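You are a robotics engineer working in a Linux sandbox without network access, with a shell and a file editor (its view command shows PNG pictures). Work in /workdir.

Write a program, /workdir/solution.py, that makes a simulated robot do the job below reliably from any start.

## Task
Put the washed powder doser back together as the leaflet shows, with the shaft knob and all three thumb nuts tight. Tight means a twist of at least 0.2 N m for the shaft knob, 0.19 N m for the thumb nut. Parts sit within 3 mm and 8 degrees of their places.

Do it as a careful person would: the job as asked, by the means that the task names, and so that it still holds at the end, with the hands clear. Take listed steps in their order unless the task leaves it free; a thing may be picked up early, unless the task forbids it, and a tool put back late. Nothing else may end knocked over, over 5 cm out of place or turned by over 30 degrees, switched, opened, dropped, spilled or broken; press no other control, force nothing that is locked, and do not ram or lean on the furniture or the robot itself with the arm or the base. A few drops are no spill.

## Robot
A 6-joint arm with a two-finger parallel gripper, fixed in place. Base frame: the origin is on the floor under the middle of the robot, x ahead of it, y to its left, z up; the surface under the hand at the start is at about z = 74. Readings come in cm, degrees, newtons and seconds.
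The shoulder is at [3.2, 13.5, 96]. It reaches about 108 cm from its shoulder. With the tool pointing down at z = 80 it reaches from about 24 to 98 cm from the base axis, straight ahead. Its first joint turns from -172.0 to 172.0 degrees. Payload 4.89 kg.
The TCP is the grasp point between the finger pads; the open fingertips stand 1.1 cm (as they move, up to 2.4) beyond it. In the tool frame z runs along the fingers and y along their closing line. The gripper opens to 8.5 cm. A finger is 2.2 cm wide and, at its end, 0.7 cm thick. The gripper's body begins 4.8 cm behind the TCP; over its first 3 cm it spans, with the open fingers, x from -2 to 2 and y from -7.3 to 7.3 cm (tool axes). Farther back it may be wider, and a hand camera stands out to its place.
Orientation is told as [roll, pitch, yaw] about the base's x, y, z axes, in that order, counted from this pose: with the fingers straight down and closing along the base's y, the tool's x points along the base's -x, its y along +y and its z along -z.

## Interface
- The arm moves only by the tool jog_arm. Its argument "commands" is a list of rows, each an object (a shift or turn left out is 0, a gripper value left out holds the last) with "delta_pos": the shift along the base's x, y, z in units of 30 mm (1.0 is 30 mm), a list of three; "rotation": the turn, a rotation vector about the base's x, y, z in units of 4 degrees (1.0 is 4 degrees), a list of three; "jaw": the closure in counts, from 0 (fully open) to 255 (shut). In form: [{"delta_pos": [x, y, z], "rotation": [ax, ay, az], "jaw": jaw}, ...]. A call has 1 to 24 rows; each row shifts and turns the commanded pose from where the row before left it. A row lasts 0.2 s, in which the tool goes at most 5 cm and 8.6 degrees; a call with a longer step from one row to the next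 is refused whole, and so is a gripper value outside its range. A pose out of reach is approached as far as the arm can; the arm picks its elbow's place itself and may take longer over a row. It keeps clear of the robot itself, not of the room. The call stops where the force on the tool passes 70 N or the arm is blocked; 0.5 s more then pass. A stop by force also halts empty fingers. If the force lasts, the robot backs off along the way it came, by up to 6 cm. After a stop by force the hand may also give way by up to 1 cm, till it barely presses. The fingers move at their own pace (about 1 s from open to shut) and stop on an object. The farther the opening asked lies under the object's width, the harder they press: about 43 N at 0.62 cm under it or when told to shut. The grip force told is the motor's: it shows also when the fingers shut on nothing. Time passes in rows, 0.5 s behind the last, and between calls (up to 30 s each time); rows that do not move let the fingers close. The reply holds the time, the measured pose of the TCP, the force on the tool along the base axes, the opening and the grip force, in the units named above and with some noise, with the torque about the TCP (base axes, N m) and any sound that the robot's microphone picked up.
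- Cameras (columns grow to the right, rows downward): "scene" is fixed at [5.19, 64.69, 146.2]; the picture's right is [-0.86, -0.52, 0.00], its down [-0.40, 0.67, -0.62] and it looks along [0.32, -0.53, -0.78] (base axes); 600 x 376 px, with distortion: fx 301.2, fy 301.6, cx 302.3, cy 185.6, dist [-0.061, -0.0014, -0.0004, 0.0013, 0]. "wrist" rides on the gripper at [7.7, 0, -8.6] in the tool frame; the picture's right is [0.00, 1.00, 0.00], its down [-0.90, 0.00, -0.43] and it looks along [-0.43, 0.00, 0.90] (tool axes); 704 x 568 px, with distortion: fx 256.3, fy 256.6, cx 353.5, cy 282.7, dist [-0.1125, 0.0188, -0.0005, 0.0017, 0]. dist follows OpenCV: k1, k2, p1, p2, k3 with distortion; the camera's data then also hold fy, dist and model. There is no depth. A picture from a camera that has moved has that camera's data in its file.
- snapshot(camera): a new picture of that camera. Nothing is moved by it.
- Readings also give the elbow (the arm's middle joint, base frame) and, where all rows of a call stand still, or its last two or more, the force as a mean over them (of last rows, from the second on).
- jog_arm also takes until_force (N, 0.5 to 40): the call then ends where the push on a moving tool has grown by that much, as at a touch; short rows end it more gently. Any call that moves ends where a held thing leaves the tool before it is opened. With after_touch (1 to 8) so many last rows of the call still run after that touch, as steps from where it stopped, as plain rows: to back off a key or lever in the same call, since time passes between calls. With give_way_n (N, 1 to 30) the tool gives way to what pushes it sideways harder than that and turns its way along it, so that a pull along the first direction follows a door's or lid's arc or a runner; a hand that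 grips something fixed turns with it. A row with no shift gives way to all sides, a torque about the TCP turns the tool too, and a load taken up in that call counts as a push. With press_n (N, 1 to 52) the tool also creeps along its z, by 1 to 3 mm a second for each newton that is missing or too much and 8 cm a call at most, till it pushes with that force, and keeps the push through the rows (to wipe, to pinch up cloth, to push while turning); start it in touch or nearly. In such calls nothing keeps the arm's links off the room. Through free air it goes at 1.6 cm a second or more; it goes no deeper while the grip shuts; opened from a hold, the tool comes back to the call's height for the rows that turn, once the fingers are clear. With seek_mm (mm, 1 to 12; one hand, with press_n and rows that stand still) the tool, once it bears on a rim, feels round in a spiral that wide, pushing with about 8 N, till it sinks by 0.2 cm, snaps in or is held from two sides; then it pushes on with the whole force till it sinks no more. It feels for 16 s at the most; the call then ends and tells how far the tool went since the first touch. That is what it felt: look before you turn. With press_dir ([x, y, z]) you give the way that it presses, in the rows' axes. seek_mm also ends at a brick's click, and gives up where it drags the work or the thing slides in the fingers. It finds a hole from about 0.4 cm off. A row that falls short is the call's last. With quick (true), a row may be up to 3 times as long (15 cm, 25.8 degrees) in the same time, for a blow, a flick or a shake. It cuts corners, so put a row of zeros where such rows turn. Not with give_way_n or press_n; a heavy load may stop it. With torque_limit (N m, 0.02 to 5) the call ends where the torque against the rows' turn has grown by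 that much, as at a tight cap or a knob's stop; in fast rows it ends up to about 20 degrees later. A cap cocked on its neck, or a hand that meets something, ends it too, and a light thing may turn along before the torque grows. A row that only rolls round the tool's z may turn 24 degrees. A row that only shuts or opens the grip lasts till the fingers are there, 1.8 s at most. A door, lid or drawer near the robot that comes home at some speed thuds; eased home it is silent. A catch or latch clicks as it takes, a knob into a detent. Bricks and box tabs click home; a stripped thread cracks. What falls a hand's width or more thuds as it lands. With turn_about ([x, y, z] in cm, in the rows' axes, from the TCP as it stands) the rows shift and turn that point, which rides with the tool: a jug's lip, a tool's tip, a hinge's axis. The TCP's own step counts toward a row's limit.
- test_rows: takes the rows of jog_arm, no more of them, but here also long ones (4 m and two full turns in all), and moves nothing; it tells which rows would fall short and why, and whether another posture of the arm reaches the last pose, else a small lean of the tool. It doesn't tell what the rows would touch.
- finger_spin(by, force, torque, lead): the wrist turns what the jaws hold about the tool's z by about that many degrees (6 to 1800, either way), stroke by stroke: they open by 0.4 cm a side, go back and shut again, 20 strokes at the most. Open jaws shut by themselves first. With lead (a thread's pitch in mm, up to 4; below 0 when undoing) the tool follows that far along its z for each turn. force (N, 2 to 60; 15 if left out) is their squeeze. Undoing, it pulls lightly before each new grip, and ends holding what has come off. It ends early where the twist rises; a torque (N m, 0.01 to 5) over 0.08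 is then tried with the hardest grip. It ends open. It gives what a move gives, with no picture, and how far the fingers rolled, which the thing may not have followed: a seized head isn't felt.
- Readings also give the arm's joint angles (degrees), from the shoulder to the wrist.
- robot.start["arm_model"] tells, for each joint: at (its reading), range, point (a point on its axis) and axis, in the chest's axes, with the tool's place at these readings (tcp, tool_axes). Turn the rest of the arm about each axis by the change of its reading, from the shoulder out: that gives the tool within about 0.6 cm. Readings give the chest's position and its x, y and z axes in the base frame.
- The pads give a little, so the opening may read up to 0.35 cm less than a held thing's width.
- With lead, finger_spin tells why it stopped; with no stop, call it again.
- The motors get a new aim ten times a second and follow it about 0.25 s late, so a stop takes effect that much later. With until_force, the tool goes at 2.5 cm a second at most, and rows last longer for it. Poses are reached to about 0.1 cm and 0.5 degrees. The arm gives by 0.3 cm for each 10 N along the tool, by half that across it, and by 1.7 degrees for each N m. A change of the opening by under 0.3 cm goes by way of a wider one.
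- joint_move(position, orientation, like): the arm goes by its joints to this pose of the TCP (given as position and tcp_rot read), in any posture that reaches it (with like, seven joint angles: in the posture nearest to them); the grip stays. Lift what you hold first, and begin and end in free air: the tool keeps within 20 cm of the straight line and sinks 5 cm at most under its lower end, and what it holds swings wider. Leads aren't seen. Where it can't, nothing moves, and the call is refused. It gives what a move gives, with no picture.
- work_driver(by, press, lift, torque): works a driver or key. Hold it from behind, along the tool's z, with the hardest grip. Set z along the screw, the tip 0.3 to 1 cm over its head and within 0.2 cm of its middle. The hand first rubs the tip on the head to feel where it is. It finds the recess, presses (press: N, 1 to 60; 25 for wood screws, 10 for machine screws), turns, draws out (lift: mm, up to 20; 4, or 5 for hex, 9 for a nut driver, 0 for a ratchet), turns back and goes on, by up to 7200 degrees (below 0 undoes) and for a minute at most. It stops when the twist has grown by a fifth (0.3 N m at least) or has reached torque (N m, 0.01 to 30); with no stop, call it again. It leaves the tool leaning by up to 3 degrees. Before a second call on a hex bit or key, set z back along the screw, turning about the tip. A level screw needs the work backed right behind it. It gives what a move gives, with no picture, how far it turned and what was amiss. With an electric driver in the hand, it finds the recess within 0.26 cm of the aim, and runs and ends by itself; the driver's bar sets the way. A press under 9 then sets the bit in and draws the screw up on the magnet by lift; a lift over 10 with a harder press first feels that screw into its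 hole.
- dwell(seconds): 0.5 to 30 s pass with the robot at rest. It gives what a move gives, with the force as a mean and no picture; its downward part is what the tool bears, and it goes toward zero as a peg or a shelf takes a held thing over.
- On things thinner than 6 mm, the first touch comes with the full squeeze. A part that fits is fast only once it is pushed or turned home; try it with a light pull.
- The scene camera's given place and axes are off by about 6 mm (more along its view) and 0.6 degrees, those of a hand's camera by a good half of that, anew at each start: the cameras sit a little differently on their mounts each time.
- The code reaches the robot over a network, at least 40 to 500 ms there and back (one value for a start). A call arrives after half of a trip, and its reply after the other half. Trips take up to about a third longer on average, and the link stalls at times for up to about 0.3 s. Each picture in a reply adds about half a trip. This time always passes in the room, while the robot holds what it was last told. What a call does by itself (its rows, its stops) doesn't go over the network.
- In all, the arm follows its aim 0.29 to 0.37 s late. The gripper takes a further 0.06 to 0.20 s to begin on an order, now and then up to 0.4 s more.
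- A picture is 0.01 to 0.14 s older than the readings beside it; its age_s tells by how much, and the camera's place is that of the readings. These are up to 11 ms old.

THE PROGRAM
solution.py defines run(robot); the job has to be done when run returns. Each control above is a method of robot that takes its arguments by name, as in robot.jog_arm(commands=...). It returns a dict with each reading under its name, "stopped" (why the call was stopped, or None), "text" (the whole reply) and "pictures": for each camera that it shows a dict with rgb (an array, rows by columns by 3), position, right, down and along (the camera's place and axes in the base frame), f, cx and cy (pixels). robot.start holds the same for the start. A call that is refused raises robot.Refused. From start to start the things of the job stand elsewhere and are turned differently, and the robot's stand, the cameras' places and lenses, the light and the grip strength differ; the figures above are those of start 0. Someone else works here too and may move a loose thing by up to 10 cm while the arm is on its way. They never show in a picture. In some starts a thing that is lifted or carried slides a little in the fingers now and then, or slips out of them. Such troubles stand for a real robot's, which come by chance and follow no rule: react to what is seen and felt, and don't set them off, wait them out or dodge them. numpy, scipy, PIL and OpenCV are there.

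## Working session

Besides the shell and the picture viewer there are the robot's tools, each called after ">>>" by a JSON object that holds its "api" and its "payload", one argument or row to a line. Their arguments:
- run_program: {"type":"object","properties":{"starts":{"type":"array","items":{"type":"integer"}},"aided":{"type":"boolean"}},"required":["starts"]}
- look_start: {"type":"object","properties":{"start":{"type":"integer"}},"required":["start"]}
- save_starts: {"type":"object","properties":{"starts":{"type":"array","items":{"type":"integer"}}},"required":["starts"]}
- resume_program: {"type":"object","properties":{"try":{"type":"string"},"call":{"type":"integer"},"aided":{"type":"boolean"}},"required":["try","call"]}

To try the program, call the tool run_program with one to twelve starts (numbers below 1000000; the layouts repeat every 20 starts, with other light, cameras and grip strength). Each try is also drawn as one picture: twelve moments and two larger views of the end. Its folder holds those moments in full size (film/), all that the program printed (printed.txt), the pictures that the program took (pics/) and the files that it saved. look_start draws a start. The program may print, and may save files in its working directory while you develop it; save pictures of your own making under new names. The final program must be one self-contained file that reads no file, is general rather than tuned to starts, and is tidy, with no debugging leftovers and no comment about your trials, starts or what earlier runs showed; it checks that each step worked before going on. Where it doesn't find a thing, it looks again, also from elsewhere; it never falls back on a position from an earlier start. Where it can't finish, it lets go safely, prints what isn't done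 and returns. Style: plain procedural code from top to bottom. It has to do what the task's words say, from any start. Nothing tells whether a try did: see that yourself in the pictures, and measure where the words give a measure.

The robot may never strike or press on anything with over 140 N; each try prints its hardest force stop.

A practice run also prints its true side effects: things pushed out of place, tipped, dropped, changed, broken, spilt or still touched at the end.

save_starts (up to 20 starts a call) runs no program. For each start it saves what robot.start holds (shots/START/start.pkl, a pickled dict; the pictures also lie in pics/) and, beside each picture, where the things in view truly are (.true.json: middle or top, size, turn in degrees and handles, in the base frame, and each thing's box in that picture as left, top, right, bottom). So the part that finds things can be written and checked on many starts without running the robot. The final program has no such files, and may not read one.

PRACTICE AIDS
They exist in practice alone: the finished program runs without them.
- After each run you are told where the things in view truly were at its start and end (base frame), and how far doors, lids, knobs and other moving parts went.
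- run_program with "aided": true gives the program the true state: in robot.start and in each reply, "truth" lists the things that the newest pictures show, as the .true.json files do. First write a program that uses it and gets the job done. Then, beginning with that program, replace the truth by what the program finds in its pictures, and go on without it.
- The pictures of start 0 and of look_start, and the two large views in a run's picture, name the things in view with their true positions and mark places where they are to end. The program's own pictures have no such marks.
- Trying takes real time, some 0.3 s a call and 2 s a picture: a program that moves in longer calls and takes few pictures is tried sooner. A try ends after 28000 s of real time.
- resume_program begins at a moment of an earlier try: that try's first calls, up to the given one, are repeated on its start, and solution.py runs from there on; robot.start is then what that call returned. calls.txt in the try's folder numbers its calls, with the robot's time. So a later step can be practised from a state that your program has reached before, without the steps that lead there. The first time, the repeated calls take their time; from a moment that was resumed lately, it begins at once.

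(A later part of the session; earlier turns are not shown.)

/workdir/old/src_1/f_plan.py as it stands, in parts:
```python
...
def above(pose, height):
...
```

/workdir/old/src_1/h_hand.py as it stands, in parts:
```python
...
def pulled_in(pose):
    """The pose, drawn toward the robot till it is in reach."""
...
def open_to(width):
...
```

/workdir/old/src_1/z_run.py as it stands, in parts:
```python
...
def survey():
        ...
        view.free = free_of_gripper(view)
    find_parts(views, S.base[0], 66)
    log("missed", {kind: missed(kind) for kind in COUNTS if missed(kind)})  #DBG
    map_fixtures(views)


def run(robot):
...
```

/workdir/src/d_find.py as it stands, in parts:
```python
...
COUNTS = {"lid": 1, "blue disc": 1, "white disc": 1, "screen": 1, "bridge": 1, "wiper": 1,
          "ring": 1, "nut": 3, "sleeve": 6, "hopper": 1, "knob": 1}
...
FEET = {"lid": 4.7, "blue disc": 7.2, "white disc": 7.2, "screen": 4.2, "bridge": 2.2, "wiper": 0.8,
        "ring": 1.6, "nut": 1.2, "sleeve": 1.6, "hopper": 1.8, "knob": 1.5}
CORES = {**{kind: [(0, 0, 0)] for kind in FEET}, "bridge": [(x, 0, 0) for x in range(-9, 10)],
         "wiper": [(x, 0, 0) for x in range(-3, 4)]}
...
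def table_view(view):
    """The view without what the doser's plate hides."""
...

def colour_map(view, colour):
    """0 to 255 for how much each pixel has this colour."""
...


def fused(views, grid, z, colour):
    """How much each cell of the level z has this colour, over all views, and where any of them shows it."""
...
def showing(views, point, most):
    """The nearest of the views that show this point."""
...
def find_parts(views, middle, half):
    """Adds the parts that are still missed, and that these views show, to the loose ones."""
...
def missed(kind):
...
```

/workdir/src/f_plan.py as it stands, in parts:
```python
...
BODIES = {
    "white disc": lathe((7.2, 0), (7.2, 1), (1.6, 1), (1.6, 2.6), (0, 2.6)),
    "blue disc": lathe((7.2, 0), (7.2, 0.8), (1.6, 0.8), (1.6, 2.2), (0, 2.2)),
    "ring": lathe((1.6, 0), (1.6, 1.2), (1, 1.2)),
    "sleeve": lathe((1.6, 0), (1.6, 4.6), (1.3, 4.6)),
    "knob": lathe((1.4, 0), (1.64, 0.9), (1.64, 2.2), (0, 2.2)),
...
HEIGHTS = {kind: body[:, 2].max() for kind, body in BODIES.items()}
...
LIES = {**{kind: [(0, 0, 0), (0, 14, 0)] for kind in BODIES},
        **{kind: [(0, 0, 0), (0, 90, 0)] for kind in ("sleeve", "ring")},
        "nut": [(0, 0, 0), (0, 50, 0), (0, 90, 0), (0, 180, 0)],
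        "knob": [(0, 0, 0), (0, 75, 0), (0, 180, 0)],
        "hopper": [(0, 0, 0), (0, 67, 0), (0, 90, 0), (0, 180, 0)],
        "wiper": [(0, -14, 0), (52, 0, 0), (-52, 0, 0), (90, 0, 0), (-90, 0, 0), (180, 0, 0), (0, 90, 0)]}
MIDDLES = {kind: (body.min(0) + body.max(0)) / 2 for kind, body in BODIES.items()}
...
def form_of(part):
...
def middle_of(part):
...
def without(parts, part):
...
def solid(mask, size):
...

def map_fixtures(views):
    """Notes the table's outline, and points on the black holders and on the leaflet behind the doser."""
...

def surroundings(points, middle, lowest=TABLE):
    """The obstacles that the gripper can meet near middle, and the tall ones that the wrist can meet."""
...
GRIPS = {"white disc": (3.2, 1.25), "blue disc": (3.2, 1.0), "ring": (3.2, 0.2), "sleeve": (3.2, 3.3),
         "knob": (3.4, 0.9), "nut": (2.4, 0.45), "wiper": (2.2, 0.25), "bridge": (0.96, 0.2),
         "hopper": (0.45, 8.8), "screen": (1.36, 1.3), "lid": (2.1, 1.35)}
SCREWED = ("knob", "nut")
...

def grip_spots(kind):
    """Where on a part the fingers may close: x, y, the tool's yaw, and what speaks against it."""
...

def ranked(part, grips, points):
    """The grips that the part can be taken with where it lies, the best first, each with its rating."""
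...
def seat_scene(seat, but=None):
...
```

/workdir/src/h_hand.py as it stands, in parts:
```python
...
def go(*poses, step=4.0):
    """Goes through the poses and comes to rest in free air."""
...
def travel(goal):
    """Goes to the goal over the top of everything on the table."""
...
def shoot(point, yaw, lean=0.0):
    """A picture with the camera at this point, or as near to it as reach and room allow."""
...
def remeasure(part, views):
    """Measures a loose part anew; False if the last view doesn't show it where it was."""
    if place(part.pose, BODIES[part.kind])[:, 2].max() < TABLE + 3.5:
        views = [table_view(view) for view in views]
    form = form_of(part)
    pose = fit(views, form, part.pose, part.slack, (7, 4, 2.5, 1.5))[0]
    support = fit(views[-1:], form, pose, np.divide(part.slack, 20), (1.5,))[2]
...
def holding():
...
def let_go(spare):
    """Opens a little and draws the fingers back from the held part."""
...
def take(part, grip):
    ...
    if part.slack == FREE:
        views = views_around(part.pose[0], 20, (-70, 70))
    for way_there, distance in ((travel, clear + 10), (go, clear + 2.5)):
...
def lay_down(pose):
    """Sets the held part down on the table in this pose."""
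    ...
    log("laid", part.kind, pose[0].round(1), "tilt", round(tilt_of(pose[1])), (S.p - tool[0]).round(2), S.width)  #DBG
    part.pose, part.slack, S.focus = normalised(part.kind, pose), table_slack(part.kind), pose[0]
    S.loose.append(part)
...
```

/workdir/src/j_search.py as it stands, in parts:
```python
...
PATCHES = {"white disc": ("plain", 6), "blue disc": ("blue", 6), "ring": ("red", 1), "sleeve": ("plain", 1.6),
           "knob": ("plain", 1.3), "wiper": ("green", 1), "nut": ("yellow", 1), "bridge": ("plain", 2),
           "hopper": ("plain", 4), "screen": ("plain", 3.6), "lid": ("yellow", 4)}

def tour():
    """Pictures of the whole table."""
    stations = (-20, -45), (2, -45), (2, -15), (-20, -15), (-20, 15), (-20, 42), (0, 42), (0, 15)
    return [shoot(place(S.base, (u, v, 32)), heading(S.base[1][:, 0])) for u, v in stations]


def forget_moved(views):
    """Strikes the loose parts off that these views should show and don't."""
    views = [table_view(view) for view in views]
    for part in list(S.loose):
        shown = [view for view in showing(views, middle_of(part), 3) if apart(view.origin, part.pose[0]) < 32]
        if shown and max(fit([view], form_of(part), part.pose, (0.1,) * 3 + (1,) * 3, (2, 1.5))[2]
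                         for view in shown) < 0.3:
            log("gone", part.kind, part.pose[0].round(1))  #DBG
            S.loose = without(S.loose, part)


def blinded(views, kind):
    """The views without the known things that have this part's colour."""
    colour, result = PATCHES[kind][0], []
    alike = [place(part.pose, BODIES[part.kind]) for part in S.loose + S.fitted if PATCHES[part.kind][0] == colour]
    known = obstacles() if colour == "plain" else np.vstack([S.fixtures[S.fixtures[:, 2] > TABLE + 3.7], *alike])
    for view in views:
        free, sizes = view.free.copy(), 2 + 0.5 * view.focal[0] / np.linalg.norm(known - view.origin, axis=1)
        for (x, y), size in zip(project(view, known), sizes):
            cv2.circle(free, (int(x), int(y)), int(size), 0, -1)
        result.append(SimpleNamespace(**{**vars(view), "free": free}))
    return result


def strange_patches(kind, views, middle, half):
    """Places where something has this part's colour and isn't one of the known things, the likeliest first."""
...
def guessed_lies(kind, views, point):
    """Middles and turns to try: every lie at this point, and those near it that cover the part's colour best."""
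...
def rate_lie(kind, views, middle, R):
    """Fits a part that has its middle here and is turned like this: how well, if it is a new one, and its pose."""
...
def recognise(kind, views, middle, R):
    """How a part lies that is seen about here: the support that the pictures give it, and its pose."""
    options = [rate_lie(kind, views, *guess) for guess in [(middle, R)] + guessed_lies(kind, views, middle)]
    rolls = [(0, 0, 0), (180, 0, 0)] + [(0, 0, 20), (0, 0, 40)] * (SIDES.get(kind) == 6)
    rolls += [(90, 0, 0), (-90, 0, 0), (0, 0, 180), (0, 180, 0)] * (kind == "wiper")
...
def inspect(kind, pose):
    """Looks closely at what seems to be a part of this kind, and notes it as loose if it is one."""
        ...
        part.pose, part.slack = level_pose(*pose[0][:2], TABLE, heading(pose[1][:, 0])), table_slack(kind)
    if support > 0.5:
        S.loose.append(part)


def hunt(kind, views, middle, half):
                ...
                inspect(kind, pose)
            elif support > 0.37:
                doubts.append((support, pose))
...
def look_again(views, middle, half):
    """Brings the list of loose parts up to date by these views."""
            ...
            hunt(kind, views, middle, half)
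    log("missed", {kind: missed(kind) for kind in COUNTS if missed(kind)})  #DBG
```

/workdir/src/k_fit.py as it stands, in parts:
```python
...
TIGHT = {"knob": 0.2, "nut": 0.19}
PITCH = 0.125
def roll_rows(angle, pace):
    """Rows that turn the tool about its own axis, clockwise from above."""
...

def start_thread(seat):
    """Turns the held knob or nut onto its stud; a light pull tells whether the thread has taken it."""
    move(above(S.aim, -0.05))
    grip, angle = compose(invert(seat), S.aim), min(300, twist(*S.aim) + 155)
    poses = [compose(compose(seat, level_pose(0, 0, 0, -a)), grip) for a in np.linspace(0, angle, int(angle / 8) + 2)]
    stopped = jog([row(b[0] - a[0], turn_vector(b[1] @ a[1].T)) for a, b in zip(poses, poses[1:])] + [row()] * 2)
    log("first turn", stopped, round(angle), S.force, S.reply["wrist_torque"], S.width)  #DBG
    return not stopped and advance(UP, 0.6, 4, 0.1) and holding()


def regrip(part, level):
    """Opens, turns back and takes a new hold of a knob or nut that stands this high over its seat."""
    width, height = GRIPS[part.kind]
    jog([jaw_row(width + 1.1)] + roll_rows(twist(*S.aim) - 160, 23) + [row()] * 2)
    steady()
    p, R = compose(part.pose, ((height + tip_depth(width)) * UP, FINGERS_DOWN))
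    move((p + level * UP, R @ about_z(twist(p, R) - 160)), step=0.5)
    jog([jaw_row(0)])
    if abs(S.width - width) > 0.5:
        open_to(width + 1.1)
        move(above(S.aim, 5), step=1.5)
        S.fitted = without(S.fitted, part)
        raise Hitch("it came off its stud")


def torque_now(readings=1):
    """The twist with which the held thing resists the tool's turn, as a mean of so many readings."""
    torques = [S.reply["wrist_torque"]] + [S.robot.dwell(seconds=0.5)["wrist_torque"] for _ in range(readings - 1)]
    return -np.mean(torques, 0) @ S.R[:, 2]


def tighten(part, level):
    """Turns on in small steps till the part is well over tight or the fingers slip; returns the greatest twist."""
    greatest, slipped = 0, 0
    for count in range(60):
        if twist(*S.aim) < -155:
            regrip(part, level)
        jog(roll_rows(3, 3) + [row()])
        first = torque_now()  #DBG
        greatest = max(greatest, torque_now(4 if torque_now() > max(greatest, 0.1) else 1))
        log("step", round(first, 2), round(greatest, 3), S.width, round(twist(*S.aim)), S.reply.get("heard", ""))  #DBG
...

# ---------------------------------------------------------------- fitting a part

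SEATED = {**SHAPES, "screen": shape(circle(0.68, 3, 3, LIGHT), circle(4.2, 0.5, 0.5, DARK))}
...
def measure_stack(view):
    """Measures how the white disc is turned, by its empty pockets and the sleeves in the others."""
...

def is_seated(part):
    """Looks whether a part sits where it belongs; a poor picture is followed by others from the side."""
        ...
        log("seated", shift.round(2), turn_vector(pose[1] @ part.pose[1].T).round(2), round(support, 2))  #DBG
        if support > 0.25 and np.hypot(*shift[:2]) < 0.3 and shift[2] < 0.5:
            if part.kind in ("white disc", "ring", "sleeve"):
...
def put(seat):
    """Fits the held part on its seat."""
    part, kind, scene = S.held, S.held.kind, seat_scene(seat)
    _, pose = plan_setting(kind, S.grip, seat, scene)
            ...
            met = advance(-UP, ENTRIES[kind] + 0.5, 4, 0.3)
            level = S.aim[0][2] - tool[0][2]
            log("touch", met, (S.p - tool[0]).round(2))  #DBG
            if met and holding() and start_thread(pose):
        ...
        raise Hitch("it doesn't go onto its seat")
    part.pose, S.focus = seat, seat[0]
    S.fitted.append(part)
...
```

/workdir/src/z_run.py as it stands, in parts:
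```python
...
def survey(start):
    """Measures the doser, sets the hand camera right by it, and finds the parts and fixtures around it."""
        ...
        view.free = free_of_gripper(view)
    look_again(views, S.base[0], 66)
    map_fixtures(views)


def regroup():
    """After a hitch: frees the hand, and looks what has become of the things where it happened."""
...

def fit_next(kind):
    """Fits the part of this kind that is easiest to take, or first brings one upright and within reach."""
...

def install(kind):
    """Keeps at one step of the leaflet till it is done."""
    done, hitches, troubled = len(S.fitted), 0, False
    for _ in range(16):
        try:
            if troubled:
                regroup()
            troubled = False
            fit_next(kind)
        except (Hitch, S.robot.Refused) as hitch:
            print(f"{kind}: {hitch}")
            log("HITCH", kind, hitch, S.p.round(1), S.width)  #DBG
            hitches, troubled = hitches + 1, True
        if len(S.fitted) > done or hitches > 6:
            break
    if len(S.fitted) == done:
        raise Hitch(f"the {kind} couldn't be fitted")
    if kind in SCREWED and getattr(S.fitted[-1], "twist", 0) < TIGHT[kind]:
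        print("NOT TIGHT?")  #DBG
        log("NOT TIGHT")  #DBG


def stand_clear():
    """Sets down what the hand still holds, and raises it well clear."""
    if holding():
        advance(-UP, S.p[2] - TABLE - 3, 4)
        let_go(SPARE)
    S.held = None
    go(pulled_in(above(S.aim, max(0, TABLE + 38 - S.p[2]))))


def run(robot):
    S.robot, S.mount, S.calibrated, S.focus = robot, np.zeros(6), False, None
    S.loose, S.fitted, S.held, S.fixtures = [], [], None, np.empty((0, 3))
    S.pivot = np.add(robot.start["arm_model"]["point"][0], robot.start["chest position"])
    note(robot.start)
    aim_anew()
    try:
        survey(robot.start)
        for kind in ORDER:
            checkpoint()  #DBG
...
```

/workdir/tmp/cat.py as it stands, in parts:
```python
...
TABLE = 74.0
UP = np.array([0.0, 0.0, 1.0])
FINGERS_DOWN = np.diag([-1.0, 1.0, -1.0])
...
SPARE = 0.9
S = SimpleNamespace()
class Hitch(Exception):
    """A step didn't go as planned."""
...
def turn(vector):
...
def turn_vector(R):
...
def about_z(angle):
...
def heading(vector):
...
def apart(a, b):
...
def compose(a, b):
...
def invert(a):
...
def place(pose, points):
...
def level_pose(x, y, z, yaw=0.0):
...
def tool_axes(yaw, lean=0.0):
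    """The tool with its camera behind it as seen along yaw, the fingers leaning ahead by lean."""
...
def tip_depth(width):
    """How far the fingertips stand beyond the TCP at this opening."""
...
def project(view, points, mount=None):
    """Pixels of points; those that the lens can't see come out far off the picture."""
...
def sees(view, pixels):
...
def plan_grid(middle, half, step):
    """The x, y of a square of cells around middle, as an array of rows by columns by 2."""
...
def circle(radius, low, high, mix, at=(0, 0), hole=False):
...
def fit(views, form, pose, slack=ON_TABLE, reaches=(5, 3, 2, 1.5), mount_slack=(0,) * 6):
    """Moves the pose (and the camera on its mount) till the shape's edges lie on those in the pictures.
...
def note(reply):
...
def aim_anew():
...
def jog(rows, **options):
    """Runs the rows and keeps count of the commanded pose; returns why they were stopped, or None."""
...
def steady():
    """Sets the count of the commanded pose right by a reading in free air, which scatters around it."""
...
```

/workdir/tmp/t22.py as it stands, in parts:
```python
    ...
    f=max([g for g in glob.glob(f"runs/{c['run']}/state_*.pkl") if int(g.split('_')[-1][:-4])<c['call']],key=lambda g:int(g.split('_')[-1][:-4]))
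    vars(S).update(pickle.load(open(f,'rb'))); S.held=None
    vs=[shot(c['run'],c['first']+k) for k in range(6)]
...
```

View /workdir/tmp/v.png

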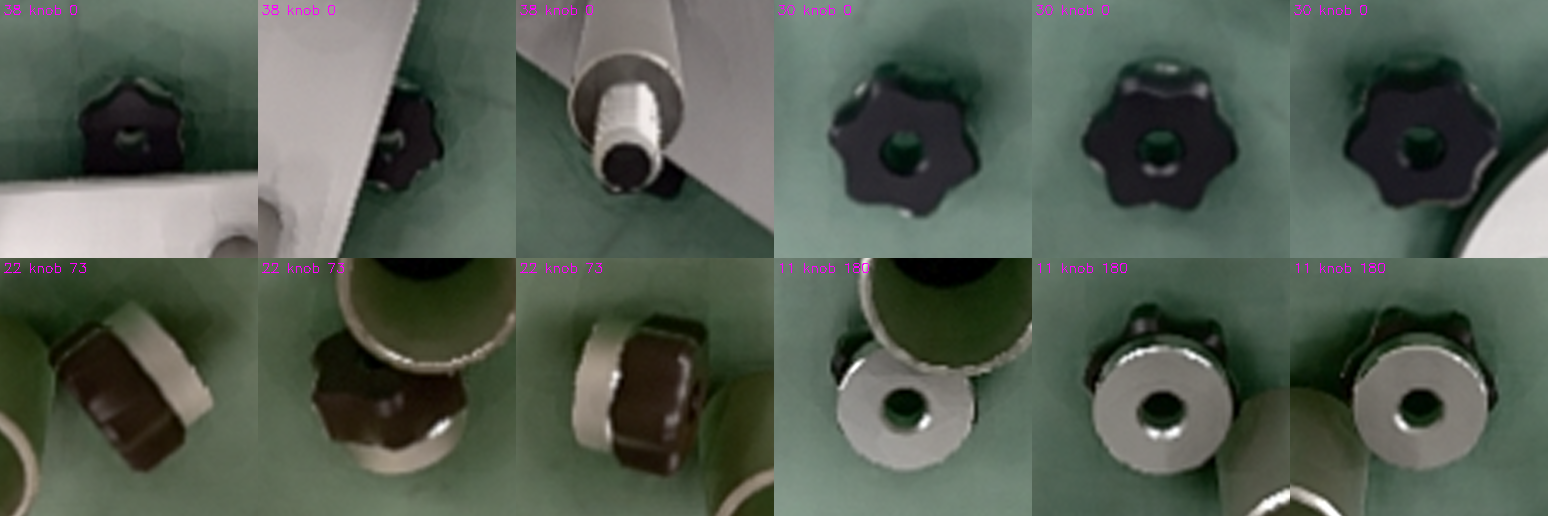

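```bash
cd /workdir; python3 - <<'E'
def sub(p,a,b,n=1):
    s=open(p).read(); assert a in s,(p,a); open(p,'w').write(s.replace(a,b) if n==0 else s.replace(a,b,n))
def between(p,a,b,new):
    s=open(p).read(); i=s.index(a); j=s.index(b,i) if b else len(s); open(p,'w').write(s[:i]+new+s[j:])

# ---- masks
sub('src/d_find.py','def colour_map(view, colour):','''def masked(view, points, margin):
    """The view without the places where it shows these points, each grown by this margin."""
    free, sizes = view.free.copy(), 1 + margin * view.focal[0] / np.linalg.norm(points - view.origin, axis=1)
    for (x, y), size in zip(project(view, points), sizes):
        cv2.circle(free, (round(x), round(y)), int(size), 0, -1)
    return SimpleNamespace(**{**vars(view), "free": free})


def colour_map(view, colour):''')
between('src/j_search.py','def tour','def strange_patches','''def tour():
    """Pictures of the whole table; every tour takes them from other places."""
    stations = [(-20, -45), (2, -45), (2, -15), (-20, -15), (-20, 15), (-20, 42), (0, 42), (0, 15)]
    if S.tours % 2:
        stations = [(-14, -56), (22, -45), (20, -15), (-10, -28), (-26, 0), (-10, 28), (20, 18), (22, 45), (-14, 54)]
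    yaw = heading(S.base[1][:, 0]) + (0, 0, 70, -70)[S.tours % 4]
    S.tours += 1
    return [shoot(place(S.base, (u, v, 32 + 6 * (u > 10))), yaw) for u, v in stations]


def forget_moved(views):
    """Strikes the loose parts off that these views should show and don't."""
    for part in list(S.loose):
        near = [view for view in showing(views, middle_of(part), 4) if apart(view.origin, part.pose[0]) < 32]
        fits = [fit([view], form_of(part), part.pose, (0.1,) * 3 + (1,) * 3, (2, 1.5))
                for view in showing(unhidden(near, middle_of(part), part), middle_of(part), 3)]
        if fits and max(support for _, _, support, _ in fits) < 0.3:
            log("gone", part.kind, part.pose[0].round(1))  #DBG
            S.loose = without(S.loose, part)


def blinded(views, kind):
    """The views without the known things that have this part's colour."""
    colour = PATCHES[kind][0]
    alike = [place(part.pose, BODIES[part.kind]) for part in S.loose + S.fitted if PATCHES[part.kind][0] == colour]
    known = obstacles() if colour == "plain" else np.vstack([S.leaflet, *alike])
    return [masked(view, known, 0.6) for view in views]


''')
sub('src/j_search.py','''    options = [rate_lie(kind, views, *guess) for guess in [(middle, R)] + guessed_lies(kind, views, middle)]
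''','''    guesses, views = [(middle, R)] + guessed_lies(kind, views, middle), unhidden(views, middle)
    options = [rate_lie(kind, views, *guess) for guess in guesses]
''')
sub('src/j_search.py','support > 0.37','support > 0.25')
sub('src/j_search.py','''    if support > 0.5:
        S.loose.append(part)
''','''    if support > 0.55:
        S.loose.append(part)
    return support > 0.55
''')
sub('src/j_search.py','''    log("missed"''','''    if not any(missed(kind) for kind in ("knob", "wiper")):
        map_holders(views)
    log("missed"''')

# ---- fixtures
between('src/f_plan.py','def map_fixtures','def surroundings','''def table_grid():
    """Cells over all the table: in the doser's frame, and in the robot's."""
    local = plan_grid((0, 0), 68, 0.4)
    return local, S.base[0][:2] + local @ S.base[1][:2, :2].T


def map_table(views):
    """Notes the table's outline, and points on the leaflet behind the doser."""
    local, grid = table_grid()
    table, seen = fused([table_view(view) for view in views], grid, TABLE, "table")
    S.table = Delaunay(cv2.convexHull(grid[solid(table > 0.7, 12)].astype(np.float32))[:, 0])
    leaflet = solid((cv2.medianBlur(table, 5) < 0.4) & seen & (local[..., 0] > 9), 24)
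    for strip, line in zip(leaflet[::3], local[::3]):
        if strip.any() and abs(line[0, 1]) < 62:
            u, v = line[strip.argmax()]
            slope = [(u + 0.45 * z + back, v, z) for z in range(28) for back in range(0, 28 - z, 2)]
            S.leaflet = np.r_[S.leaflet, place(S.base, slope)]


def map_holders(views):
    """Notes points on the black holders, as far as at least three of these views show the table."""
    views, (_, grid), points = [table_view(view) for view in views], table_grid(), []
    vacant = cv2.erode((S.table.find_simplex(grid) >= 0).astype(np.uint8), np.ones((15, 15))) > 0
    for part in S.loose:
        for core in place(part.pose, CORES[part.kind]) if part.kind != "wiper" else ():
            vacant &= np.linalg.norm(grid - core[:2], axis=-1) > FEET[part.kind] + 0.6
    for z in TABLE + np.arange(0.6, 3.7, 0.5):
        black = solid((fused(views, grid, z, "holder")[0] > 0.8) & vacant, 3)
        points.append(np.c_[grid[black], np.full(black.sum(), z)])
    old, new = S.holders, np.vstack(points)
    if len(old):
        old, new = old[times_seen(views, old) < 3], new[times_seen(views, new) >= 3]
    S.holders = np.r_[old, new]


def times_seen(views, points):
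    return sum(sees(view, project(view, points)).astype(int) for view in views)


def obstacles(but=None):
    things = [place(part.pose, BODIES[part.kind]) for part in S.loose + S.fitted if part is not but]
    return np.vstack([place(S.base, BODIES["doser"]), S.leaflet, S.holders, *things])


def unhidden(views, middle, but=None):
    """The views without the places where a known thing may hide a part that has its middle here."""
    points = surroundings(obstacles(but), middle, middle[2] + 1)[0]
    return [masked(view, points, 0.4) for view in views]


''')
sub('src/f_plan.py','"""Notes points on the black holders, as far as at least three of these views show the table."""','"""Notes points on the black holders; what is known of them gives way where three of these views show the place."""')

# ---- grips
between('src/f_plan.py','def grip_spots','def ranked','''def grip_spots(kind, lean):
    """Where on a part the fingers may close: x, y, the tool's yaw, the width, and what speaks against it."""
    yaws, width = range(0, 360, 60 if kind == "knob" else 15), GRIPS[kind][0]
    if kind == "bridge":
        beside_hole = [(0, y, yaw, width, 0) for y in (-1.72, 1.72) for yaw in (0, 180) if lean == 0]
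        return beside_hole + [(x, 0, yaw, 4.4, 0.05 + 0.02 * abs(x)) for x in (-2.7, 0, 2.7) for yaw in (0, 180)]
    if kind == "wiper":
        return [(x, 0, yaw, width, 0.05 * abs(x + 1)) for x in (-2, -1, 0, 1, 2, 3) for yaw in (0, 180)]
    if kind == "hopper":
        return [(*about_z(yaw)[:2, 1] * side, yaw, width, 0) for yaw in yaws for side in (-4.38, 4.38)]
    return [(*about_z(yaw)[:2, 0] * off, yaw, width, 0.3 * abs(off)) for yaw in yaws
            for off in ((0,) if kind in SCREWED else (0, -0.55, 0.55))]


def upright_grips(kind, leans):
    """The grips on a standing part: the tool's pose in its frame, the width, and what speaks against each."""
    for lean in leans:
        edge = 0.7 * np.clip(lean / 25, -1, 1)
        z = GRIPS[kind][1] + (1.1 - abs(edge)) * np.sin(np.radians(abs(lean)))
        for x, y, yaw, width, cost in grip_spots(kind, lean):
            R = tool_axes(yaw, lean)
            yield SimpleNamespace(pose=(np.array([x, y, z]) - R @ (edge, 0, tip_depth(width)), R),
                                  width=width, cost=cost + 0.008 * abs(lean), lie=turn(LIES[kind][0]))


''')

# ---- hand
sub('src/h_hand.py','''    if place(part.pose, BODIES[part.kind])[:, 2].max() < TABLE + 3.5:
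        views = [table_view(view) for view in views]
    form = form_of(part)
''','''    views, form = unhidden(views, place(part.pose, MIDDLES[part.kind] + HEIGHTS[part.kind] / 3 * UP), part), form_of(part)
''')
sub('src/h_hand.py','views_around(part.pose[0], 20, (-70, 70))','views_around(middle_of(part), 16 + 0.7 * HEIGHTS[kind], (-70, 70))')
between('src/h_hand.py','    part.pose, part.slack, S.focus = normalised',None,'''    S.focus = pose[0]
    let_go(SPARE)
    if not inspect(part.kind, pose):
        raise Hitch("it didn't stay where it was set down")


''')

# ---- screwing
between('src/k_fit.py','def start_thread','# ---------------------------------------------------------------- fitting a part','''def start_thread(seat):
    """Turns the held knob or nut onto its stud; a light pull tells whether the thread has taken it."""
    move(above(S.aim, -0.15))
    grip, angle = compose(invert(seat), S.aim), min(300, twist(*S.aim) + 155)
    poses = [compose(compose(seat, level_pose(0, 0, 0, -a)), grip) for a in np.linspace(0, angle, int(angle / 8) + 2)]
    stopped = jog([row(b[0] - a[0], turn_vector(b[1] @ a[1].T)) for a, b in zip(poses, poses[1:])] + [row()] * 2)
    log("first turn", stopped, round(angle), S.force, S.reply["wrist_torque"], S.width)  #DBG
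    return not stopped and advance(UP, 0.7, 5, 0.1) and holding()


def turning_pose(part):
    """The tool's pose at the start of a stroke on a knob or nut, which sinks as it is turned."""
    width, height = GRIPS[part.kind]
    level = max(0, 0.75 - PITCH * part.turned / 360)
    p, R = compose(part.pose, ((level + height + tip_depth(width)) * UP, FINGERS_DOWN))
    return p, R @ about_z(twist(p, R) - 160)


def regrip(part):
    """Opens, turns back and takes a new hold of a knob or nut."""
    width = GRIPS[part.kind][0]
    jog([jaw_row(width + 1.1)] + roll_rows(twist(*S.aim) - 160, 23) + [row()])
    steady()
    jog(rows_between(S.aim, turning_pose(part), 0.5) + [row(), jaw_row(0)])
    if abs(S.width - width) > 0.5:
        open_to(width + 1.1)
        move(above(S.aim, 5), step=1.5)
        S.fitted = without(S.fitted, part)
        raise Hitch("it came off its stud")


def torque_in(reply):
    """The twist with which the held thing resists the tool's turn."""
    return -np.dot(reply["wrist_torque"], S.R[:, 2])


def tighten(part):
    """Turns on in small steps till the part is well over tight or the fingers keep slipping."""
    slipped = 0
    for count in range(60):
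        if twist(*S.aim) < -155:
            regrip(part)
        jog(roll_rows(3, 3))
        torque = torque_in(S.reply)
        if torque > max(part.torque, TIGHT[part.kind]):
            part.torque = max(part.torque, (torque + torque_in(S.robot.dwell(seconds=0.5))) / 2)
        log("step", round(torque, 2), round(part.torque, 3), S.width, round(twist(*S.aim)), S.reply.get("heard", ""))  #DBG
        slipped += 3 * (slipped > 0 or torque > 0.14)
        if part.torque > TIGHT[part.kind] + 0.1 or slipped > 130 or count > 15 and not slipped:
            break
    return slipped > 0


def is_tight(part):
    return part.kind not in SCREWED or part.torque > TIGHT[part.kind] + 0.03


def screw_down(part):
    """Runs a started knob or nut down its thread, stroke by stroke, and tightens it."""
    tries = 0
    for _ in range(14):
        regrip(part)
        start = twist(*S.aim)
        stopped = jog(roll_rows(315, 15 if part.turned > 1700 else 23) + [row()], torque_limit=0.12)
        part.turned += start - twist(*S.aim)
        log("stroke", bool(stopped), round(part.turned), S.force, S.reply["wrist_torque"], S.width, S.reply["finger_force"])  #DBG
        if stopped or part.turned > 2800:
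            tries += tighten(part)
        if is_tight(part) or tries > 2:
            break
    open_to(GRIPS[part.kind][0] + 1.1)
    go(pulled_in(above(S.aim, 7)), step=1.5)
    log("screwed", part.kind, round(part.torque, 3), round(part.turned))  #DBG


def screw_again(part):
    """Comes back to a knob or nut that is on its stud and not tight yet."""
    open_to(GRIPS[part.kind][0] + 1.1)
    travel(pulled_in(above(turning_pose(part), 5)))
    go(above(turning_pose(part), 2.2))
    screw_down(part)
    if not is_tight(part):
        raise Hitch("it doesn't get tight")


''')
between('src/k_fit.py','def is_seated','def put','''def is_seated(part, least):
    """Looks whether a part sits where it belongs; a poor picture is followed by others from the side."""
    views = [look()]
    for _ in range(2):
        pose, _, support, _ = fit(views, SEATED[part.kind], part.pose, (0.3, 0.3, 0.3, 0, 0, 3), (7, 4, 2.5, 1.5))
        shift = pose[0] - part.pose[0]
        log("seated", shift.round(2), turn_vector(pose[1] @ part.pose[1].T).round(2), round(support, 2))  #DBG
        if support > least and np.hypot(*shift[:2]) < 0.3 and shift[2] < 0.5 + 0.5 * (not is_tight(part)):
            if part.kind in ("white disc", "ring", "sleeve"):
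                measure_stack(views[0])
            return True
        views = views_around(part.pose[0] + UP, 18, (-70, 70)) if len(views) == 1 else views
    return False


def on_seat(kind, seat):
    return SimpleNamespace(kind=kind, pose=seat, turned=300, torque=0)


''')
sub('src/k_fit.py','''    part, kind, scene = S.held, S.held.kind, seat_scene(seat)''','''    kind, scene = S.held.kind, seat_scene(seat)''')
sub('src/k_fit.py','''            level = S.aim[0][2] - tool[0][2]
''','')
between('src/k_fit.py','    part.pose, S.focus = seat, seat[0]',None,'''    part, S.focus = on_seat(kind, seat), seat[0]
    S.fitted.append(part)
    if kind in SCREWED:
        S.held = None
        screw_down(part)
    else:
        let_go(0.55)
    if not (part.turned > 1500 and is_tight(part) or is_seated(part, 0.25)):
        S.fitted = without(S.fitted, part)
        raise Hitch("it doesn't sit where it belongs")


''')

# ---- run
sub('src/z_run.py','''    look_again(views, S.base[0], 66)
    map_fixtures(views)
''','''    find_parts(views, S.base[0], 66)
    log("missed", {kind: missed(kind) for kind in COUNTS if missed(kind)})  #DBG
    map_table(views)
    map_holders(views)
''')
between('src/z_run.py','def regroup','def fit_next','''def free_hand():
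    """Sets down on the table what the hand still holds."""
    jog([row()] * 4)
    if holding():
        _, pose = plan_laying(S.held, S.grip, S.grip.lie)
        if pose is None:
            raise Hitch("there is no place to set it down")
        lay_down(pose)
    S.held = None


def regroup(kind, step):
    """After a hitch: frees the hand, and looks what has become of the things where it happened."""
    free_hand()
    S.focus = np.r_[(S.p if S.focus is None else S.focus)[:2], TABLE]
    if len(S.fitted) == step and missed(kind) and apart(S.focus, seat_of(kind)[0]) < 8:
        part = on_seat(kind, seat_of(kind))
        if is_seated(part, 0.45):
            S.fitted.append(part)
        else:
            inspect(kind, above(part.pose, 0.5))
    look_again(views_around(S.focus, 32), S.focus, 40)


''')
between('src/z_run.py','def install',None,'''def install(kind):
    """Keeps at one step of the leaflet till it is done."""
    step, hitches, troubled = len(S.fitted), 0, False
    for _ in range(18):
        try:
            if troubled:
                regroup(kind, step)
            troubled = False
            if len(S.fitted) == step:
                fit_next(kind)
            elif not is_tight(S.fitted[step]):
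                screw_again(S.fitted[step])
        except (Hitch, S.robot.Refused) as hitch:
            print(f"{kind}: {hitch}")
            log("HITCH", kind, hitch, S.p.round(1), S.width)  #DBG
            hitches, troubled = hitches + 1, True
        if len(S.fitted) > step and is_tight(S.fitted[step]) and not troubled or hitches > 6:
            break
    if len(S.fitted) == step:
        raise Hitch(f"the {kind} couldn't be fitted")


def stand_clear():
    """Leaves the hand empty and well clear of everything."""
    try:
        free_hand()
    except (Hitch, S.robot.Refused):
        if holding():
            advance(-UP, S.p[2] - TABLE - 3, 4)
            open_to(S.width + SPARE)
    advance(UP, max(0, pulled_in(above(S.aim, 8))[0][2] - S.aim[0][2]), 20, 2)
    jog(rows_between(S.aim, pulled_in(above(S.aim, max(0, TABLE + 38 - S.aim[0][2]))), 4))


def run(robot):
    S.robot, S.mount, S.calibrated, S.focus, S.tours = robot, np.zeros(6), False, None, 0
    S.loose, S.fitted, S.held, S.leaflet, S.holders = [], [], None, np.empty((0, 3)), np.empty((0, 3))
    S.pivot = np.add(robot.start["arm_model"]["point"][0], robot.start["chest position"])
    note(robot.start)
    aim_anew()
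    try:
        survey(robot.start)
        for kind in ORDER:
            checkpoint()  #DBG
            install(kind)
    except (Hitch, robot.Refused) as hitch:
        print(f"Stopped: {hitch}.")
    checkpoint()  #DBG
    stand_clear()
    undone = [f"the {part.kind} may not be tight" for part in S.fitted if not is_tight(part)]
    undone += [f"the {kind} isn't fitted" for kind in ORDER[len(S.fitted):]]
    print("Not done: " + ", ".join(undone) + "." if undone else "The doser is assembled.")
''')
sub('src/z_run.py','''    advance(UP, max(0, pulled_in(above(S.aim, 8))[0][2] - S.aim[0][2]), 20, 2)
''','')
E
cat >> tmp/dev.py <<'E'
def upgrade():
    if hasattr(S,'fixtures'):
        f=S.fixtures; hold=(np.abs(f[:,2]-TABLE-np.round(f[:,2]-TABLE))>.05); S.holders=f[hold]; S.leaflet=f[~hold]; del S.fixtures
    S.tours=0
E
sed -i 's/; S.held=None$/; S.held=None; upgrade()/' tmp/t22.py tmp/t11.py
(python3 tmp/t22.py 0 22 26 34 38 2 4 6 8 36 > tmp/o1.txt 2>&1 & python3 tmp/t22.py 1 7 11 41 13 35 44 3 9 17 > tmp/o2.txt 2>&1; wait); cat tmp/o1.txt tmp/o2.txt | sed 's/array//'
```

```text
0 sleeve 90 OK [(([-0.07, -0.03,  0.02]), 89, True)] ['0.54', '0.22', '0.23', '0.25', '0.22', '0.4', '0.77'] 1 14.0s
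22 knob 73 OK [(([-0.01,  0.06, -0.  ]), 71, True)] ['0.28', '0.31', '0.78', '0.77'] 1 19.8s
26 hopper 67 OK [(([ 0.05,  0.05, -0.03]), 67, True)] ['0.37', '0.33', '0.19', '0.45', '0.47', '0.22', '0.41', '0.46', '0.52', '0.86'] 3 44.3s
34 sleeve 0 OK [(([-0.06, -0.12,  0.  ]), 0, False)] ['0.88', '0.86'] 1 11.4s
38 knob 0 OK [(([-0.16, -0.13,  0.  ]), 0, False)] ['0.55', '0.35', '0.44', '0.21', '0.73', '0.85'] 1 23.5s
2 knob 0 OK [(([0.03, 0.01, 0.  ]), 0, False)] ['0.87', '0.81'] 1 12.8s
4 wiper 90 OK [(([0.03, 0.01, 0.1 ]), 89, True)] ['0.81', '0.75'] 1 17.8s
6 sleeve 90 OK [(([-0.05,  0.02,  0.08]), 91, True), (array([3.52, 8.08, 0.2 ]), 93, True)] ['0.29', '0.94', '0.86', '0.84', '0.83'] 2 14.7s
8 screen 3 OK [(([ 0.01,  0.08, -0.2 ]), 0, False)] ['1.0', '1.0'] 1 6.4s
36 blue disc 18 OK [(([-0.07, -0.08,  0.02]), 18, True)] ['0.94', '0.96'] 1 6.8s
1 nut 50 OK [(([0.01, 0.08, 0.07]), 51, True)] ['0.44', '0.28', '0.0', '0.0', '0.17', '-0.09', '0.71'] 1 17.4s
7 hopper 67 OK [(([-0.03,  0.07,  0.07]), 66, True)] ['0.25', '0.31', '0.23', '0.28', '0.23', '0.16', '0.37', '0.75'] 1 30.7s
11 knob 180 OK [(([ 0.02, -0.01, -0.04]), 179, True)] ['0.6', '0.46', '0.35', '0.39', '0.25', '0.61', '0.11', '0.31', '0.39', '0.3', '0.8'] 1 35.0s
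41 sleeve 90 OK [(([ 0.01,  0.01, -0.01]), 91, True)] ['0.0', '0.91', '0.92'] 1 11.7s
13 wiper 90 OK [(([ 0.02, -0.04,  0.04]), 89, True)] ['0.68', '0.85', '0.59', '0.59'] 1 27.6s
35 hopper 67 OK [(([-0.1 , -0.04,  0.03]), 67, True)] ['0.3', '0.82', '0.74'] 1 18.7s
44 hopper 67 OK [(([ 0.11, -0.  ,  0.07]), 66, True)] ['0.36', '0.79', '0.82'] 1 17.3s
3 ring 0 OK [(([-0.02, -0.01,  0.04]), 3, True)] ['0.75', '0.81'] 1 6.9s
9 bridge 0 OK [(([0.01, 0.07, 0.  ]), 0, False)] ['0.96', '0.98'] 1 10.2s
17 hopper 0 OK [(([-0.01, -0.03,  0.05]), 0, False)] ['0.87', '0.94'] 1 14.8s
```

```bash
cd /workdir; ls; wc -l src/*.py; cat build.sh; cat tmp/dbg.py; cat tmp/x_drop.py
```

```text
__pycache__
build.sh
old
pics
runs
shots
solution.py
src
start0
tmp
   92 src/a_core.py
  152 src/b_pic.py
  227 src/c_fit.py
  200 src/d_find.py
  153 src/e_move.py
  269 src/f_plan.py
   43 src/g_seat.py
  102 src/g_turn.py
  145 src/h_hand.py
  134 src/j_search.py
  206 src/k_fit.py
  142 src/z_run.py
 1865 total
#!/bin/bash
# usage: build.sh [extra.py] | build.sh final
cd /workdir
if [ "$1" = final ]; then cat src/*.py | grep -v '#DBG$' > solution.py
else cat src/*.py tmp/dbg.py $1 > solution.py
fi
python3 -m py_compile solution.py


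# ---- development hooks
import pickle, base64, traceback, os
np.set_printoptions(suppress=True, linewidth=200)
CALLS = [0]; SHOTS = []; LAST = [""]; TRUTH = []
def log(*a):
    LAST[0] = " ".join(map(str, a))
    with open("log.txt", "a") as f: f.write(f"[{CALLS[0]} t{S.reply['time_s']:.0f} p{len(SHOTS)}] " + LAST[0].replace("\n", " | ") + "\n")
def state():
    return {k: v for k, v in vars(S).items() if k not in ("robot", "reply", "p", "R", "width", "force", "joints")}
def checkpoint():
    pickle.dump(state(), open(f"state_{CALLS[0]}.pkl", "wb")); log("CHECKPOINT", len(S.fitted))
class Spy:
    def __init__(self, robot): self.r = robot; self.start = robot.start; self.Refused = robot.Refused
    def __getattr__(self, name):
        def call(**kw):
            reply = getattr(self.r, name)(**kw); CALLS[0] += 1
            if reply.get('truth'): TRUTH[:] = reply['truth']
            if name == "snapshot":
                for cam, pic in reply["pictures"].items():
                    SHOTS.append(dict(cam=cam, pic={**pic, "rgb": cv2.imencode(".png", pic["rgb"])[1]}, width=S.width, call=CALLS[0], truth=reply.get("truth"),
                        held=getattr(S.held, "kind", None), grip=getattr(getattr(S, "grip", None), "pose", None), loose=[(q.kind, q.pose) for q in S.loose], fitted=[(q.kind, q.pose) for q in S.fitted], mount=S.mount, p=S.p, R=S.R))
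                    pickle.dump(SHOTS[-1], open(f"shot_{len(SHOTS):03d}.pkl", "wb")); SHOTS[-1] = None
            with open("trace.txt", "a") as f:
                f.write(f"{CALLS[0]} {name} {len(kw.get('commands', []))} { {k: v for k, v in kw.items() if k != 'commands'} } " + reply["text"].replace("\n", " | ") + "\n")
            return reply
        return call
MAIN = [run]
def run(robot):
    try: MAIN[0](Spy(robot))
    except Exception:
        log("EXC", traceback.format_exc()); print(traceback.format_exc()[-400:])
NAMES={'white dosing disc':'white disc','blue dosing disc':'blue disc','dosing sleeve':'sleeve','spacer ring':'ring','powder wiper':'wiper','hopper bridge':'bridge','steel hopper':'hopper','lump screen':'screen','hopper lid':'lid','shaft knob':'knob','thumb nut':'nut'}
def begin(robot):
    S.robot, S.mount, S.calibrated, S.focus = robot, np.zeros(6), False, None
    S.loose, S.fitted, S.held, S.fixtures = [], [], None, np.empty((0, 3))
    S.pivot = np.add(robot.start["arm_model"]["point"][0], robot.start["chest position"])
    note(robot.start); aim_anew(); survey(robot.start); checkpoint()
    return np.random.default_rng(int(abs(S.base[0][0] * 1000)))
def toss(kind, rng, near=15):
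    parts = [p for p in S.loose if p.kind == kind and standing(p.pose) and not hasattr(p, "tossed")]
    if not parts: return None
    part = parts[rng.integers(len(parts))]
    rating, grip = best_of(ranked(part, upright_grips(kind, LEANS), obstacles(part)))
    if rating < 0.2: return None
    take(part, grip)
    z = TABLE + 14.7 + hang(S.R) + (8 if kind in ("screen", "lid") else 0)
    move((np.r_[S.aim[0][:2], z], S.aim[1]), step=2.5)
    rows = rows_between(S.aim, (np.r_[S.base[0][:2], z], about_z(rng.uniform(-60, 60)) @ tool_axes(heading(S.base[0] - S.pivot))), 2.5)
    k = int(rng.integers(0, max(1, int((apart(S.p, S.base[0]) - near) / 2.5))))
    rows = rows[:k + 3]
    rows[k] = {**rows[k], "jaw": jaw_row(S.width + 1.5)["jaw"]}
    jog(rows + [row()] * 5)
    S.held = None; S.focus = np.r_[S.p[:2], TABLE]
    log("TOSSED", kind, S.p.round(1))
    return part
def true_one(kind):
    c = [t for t in TRUTH if NAMES.get(t["name"]) == kind and all(apart(t["centre"], place(p.pose, BODIES[kind]).mean(0)) > 1.5 for p in S.loose + S.fitted if p.kind == kind)]
    return min(c, key=lambda t: apart(t["centre"], S.focus)) if c else None
```

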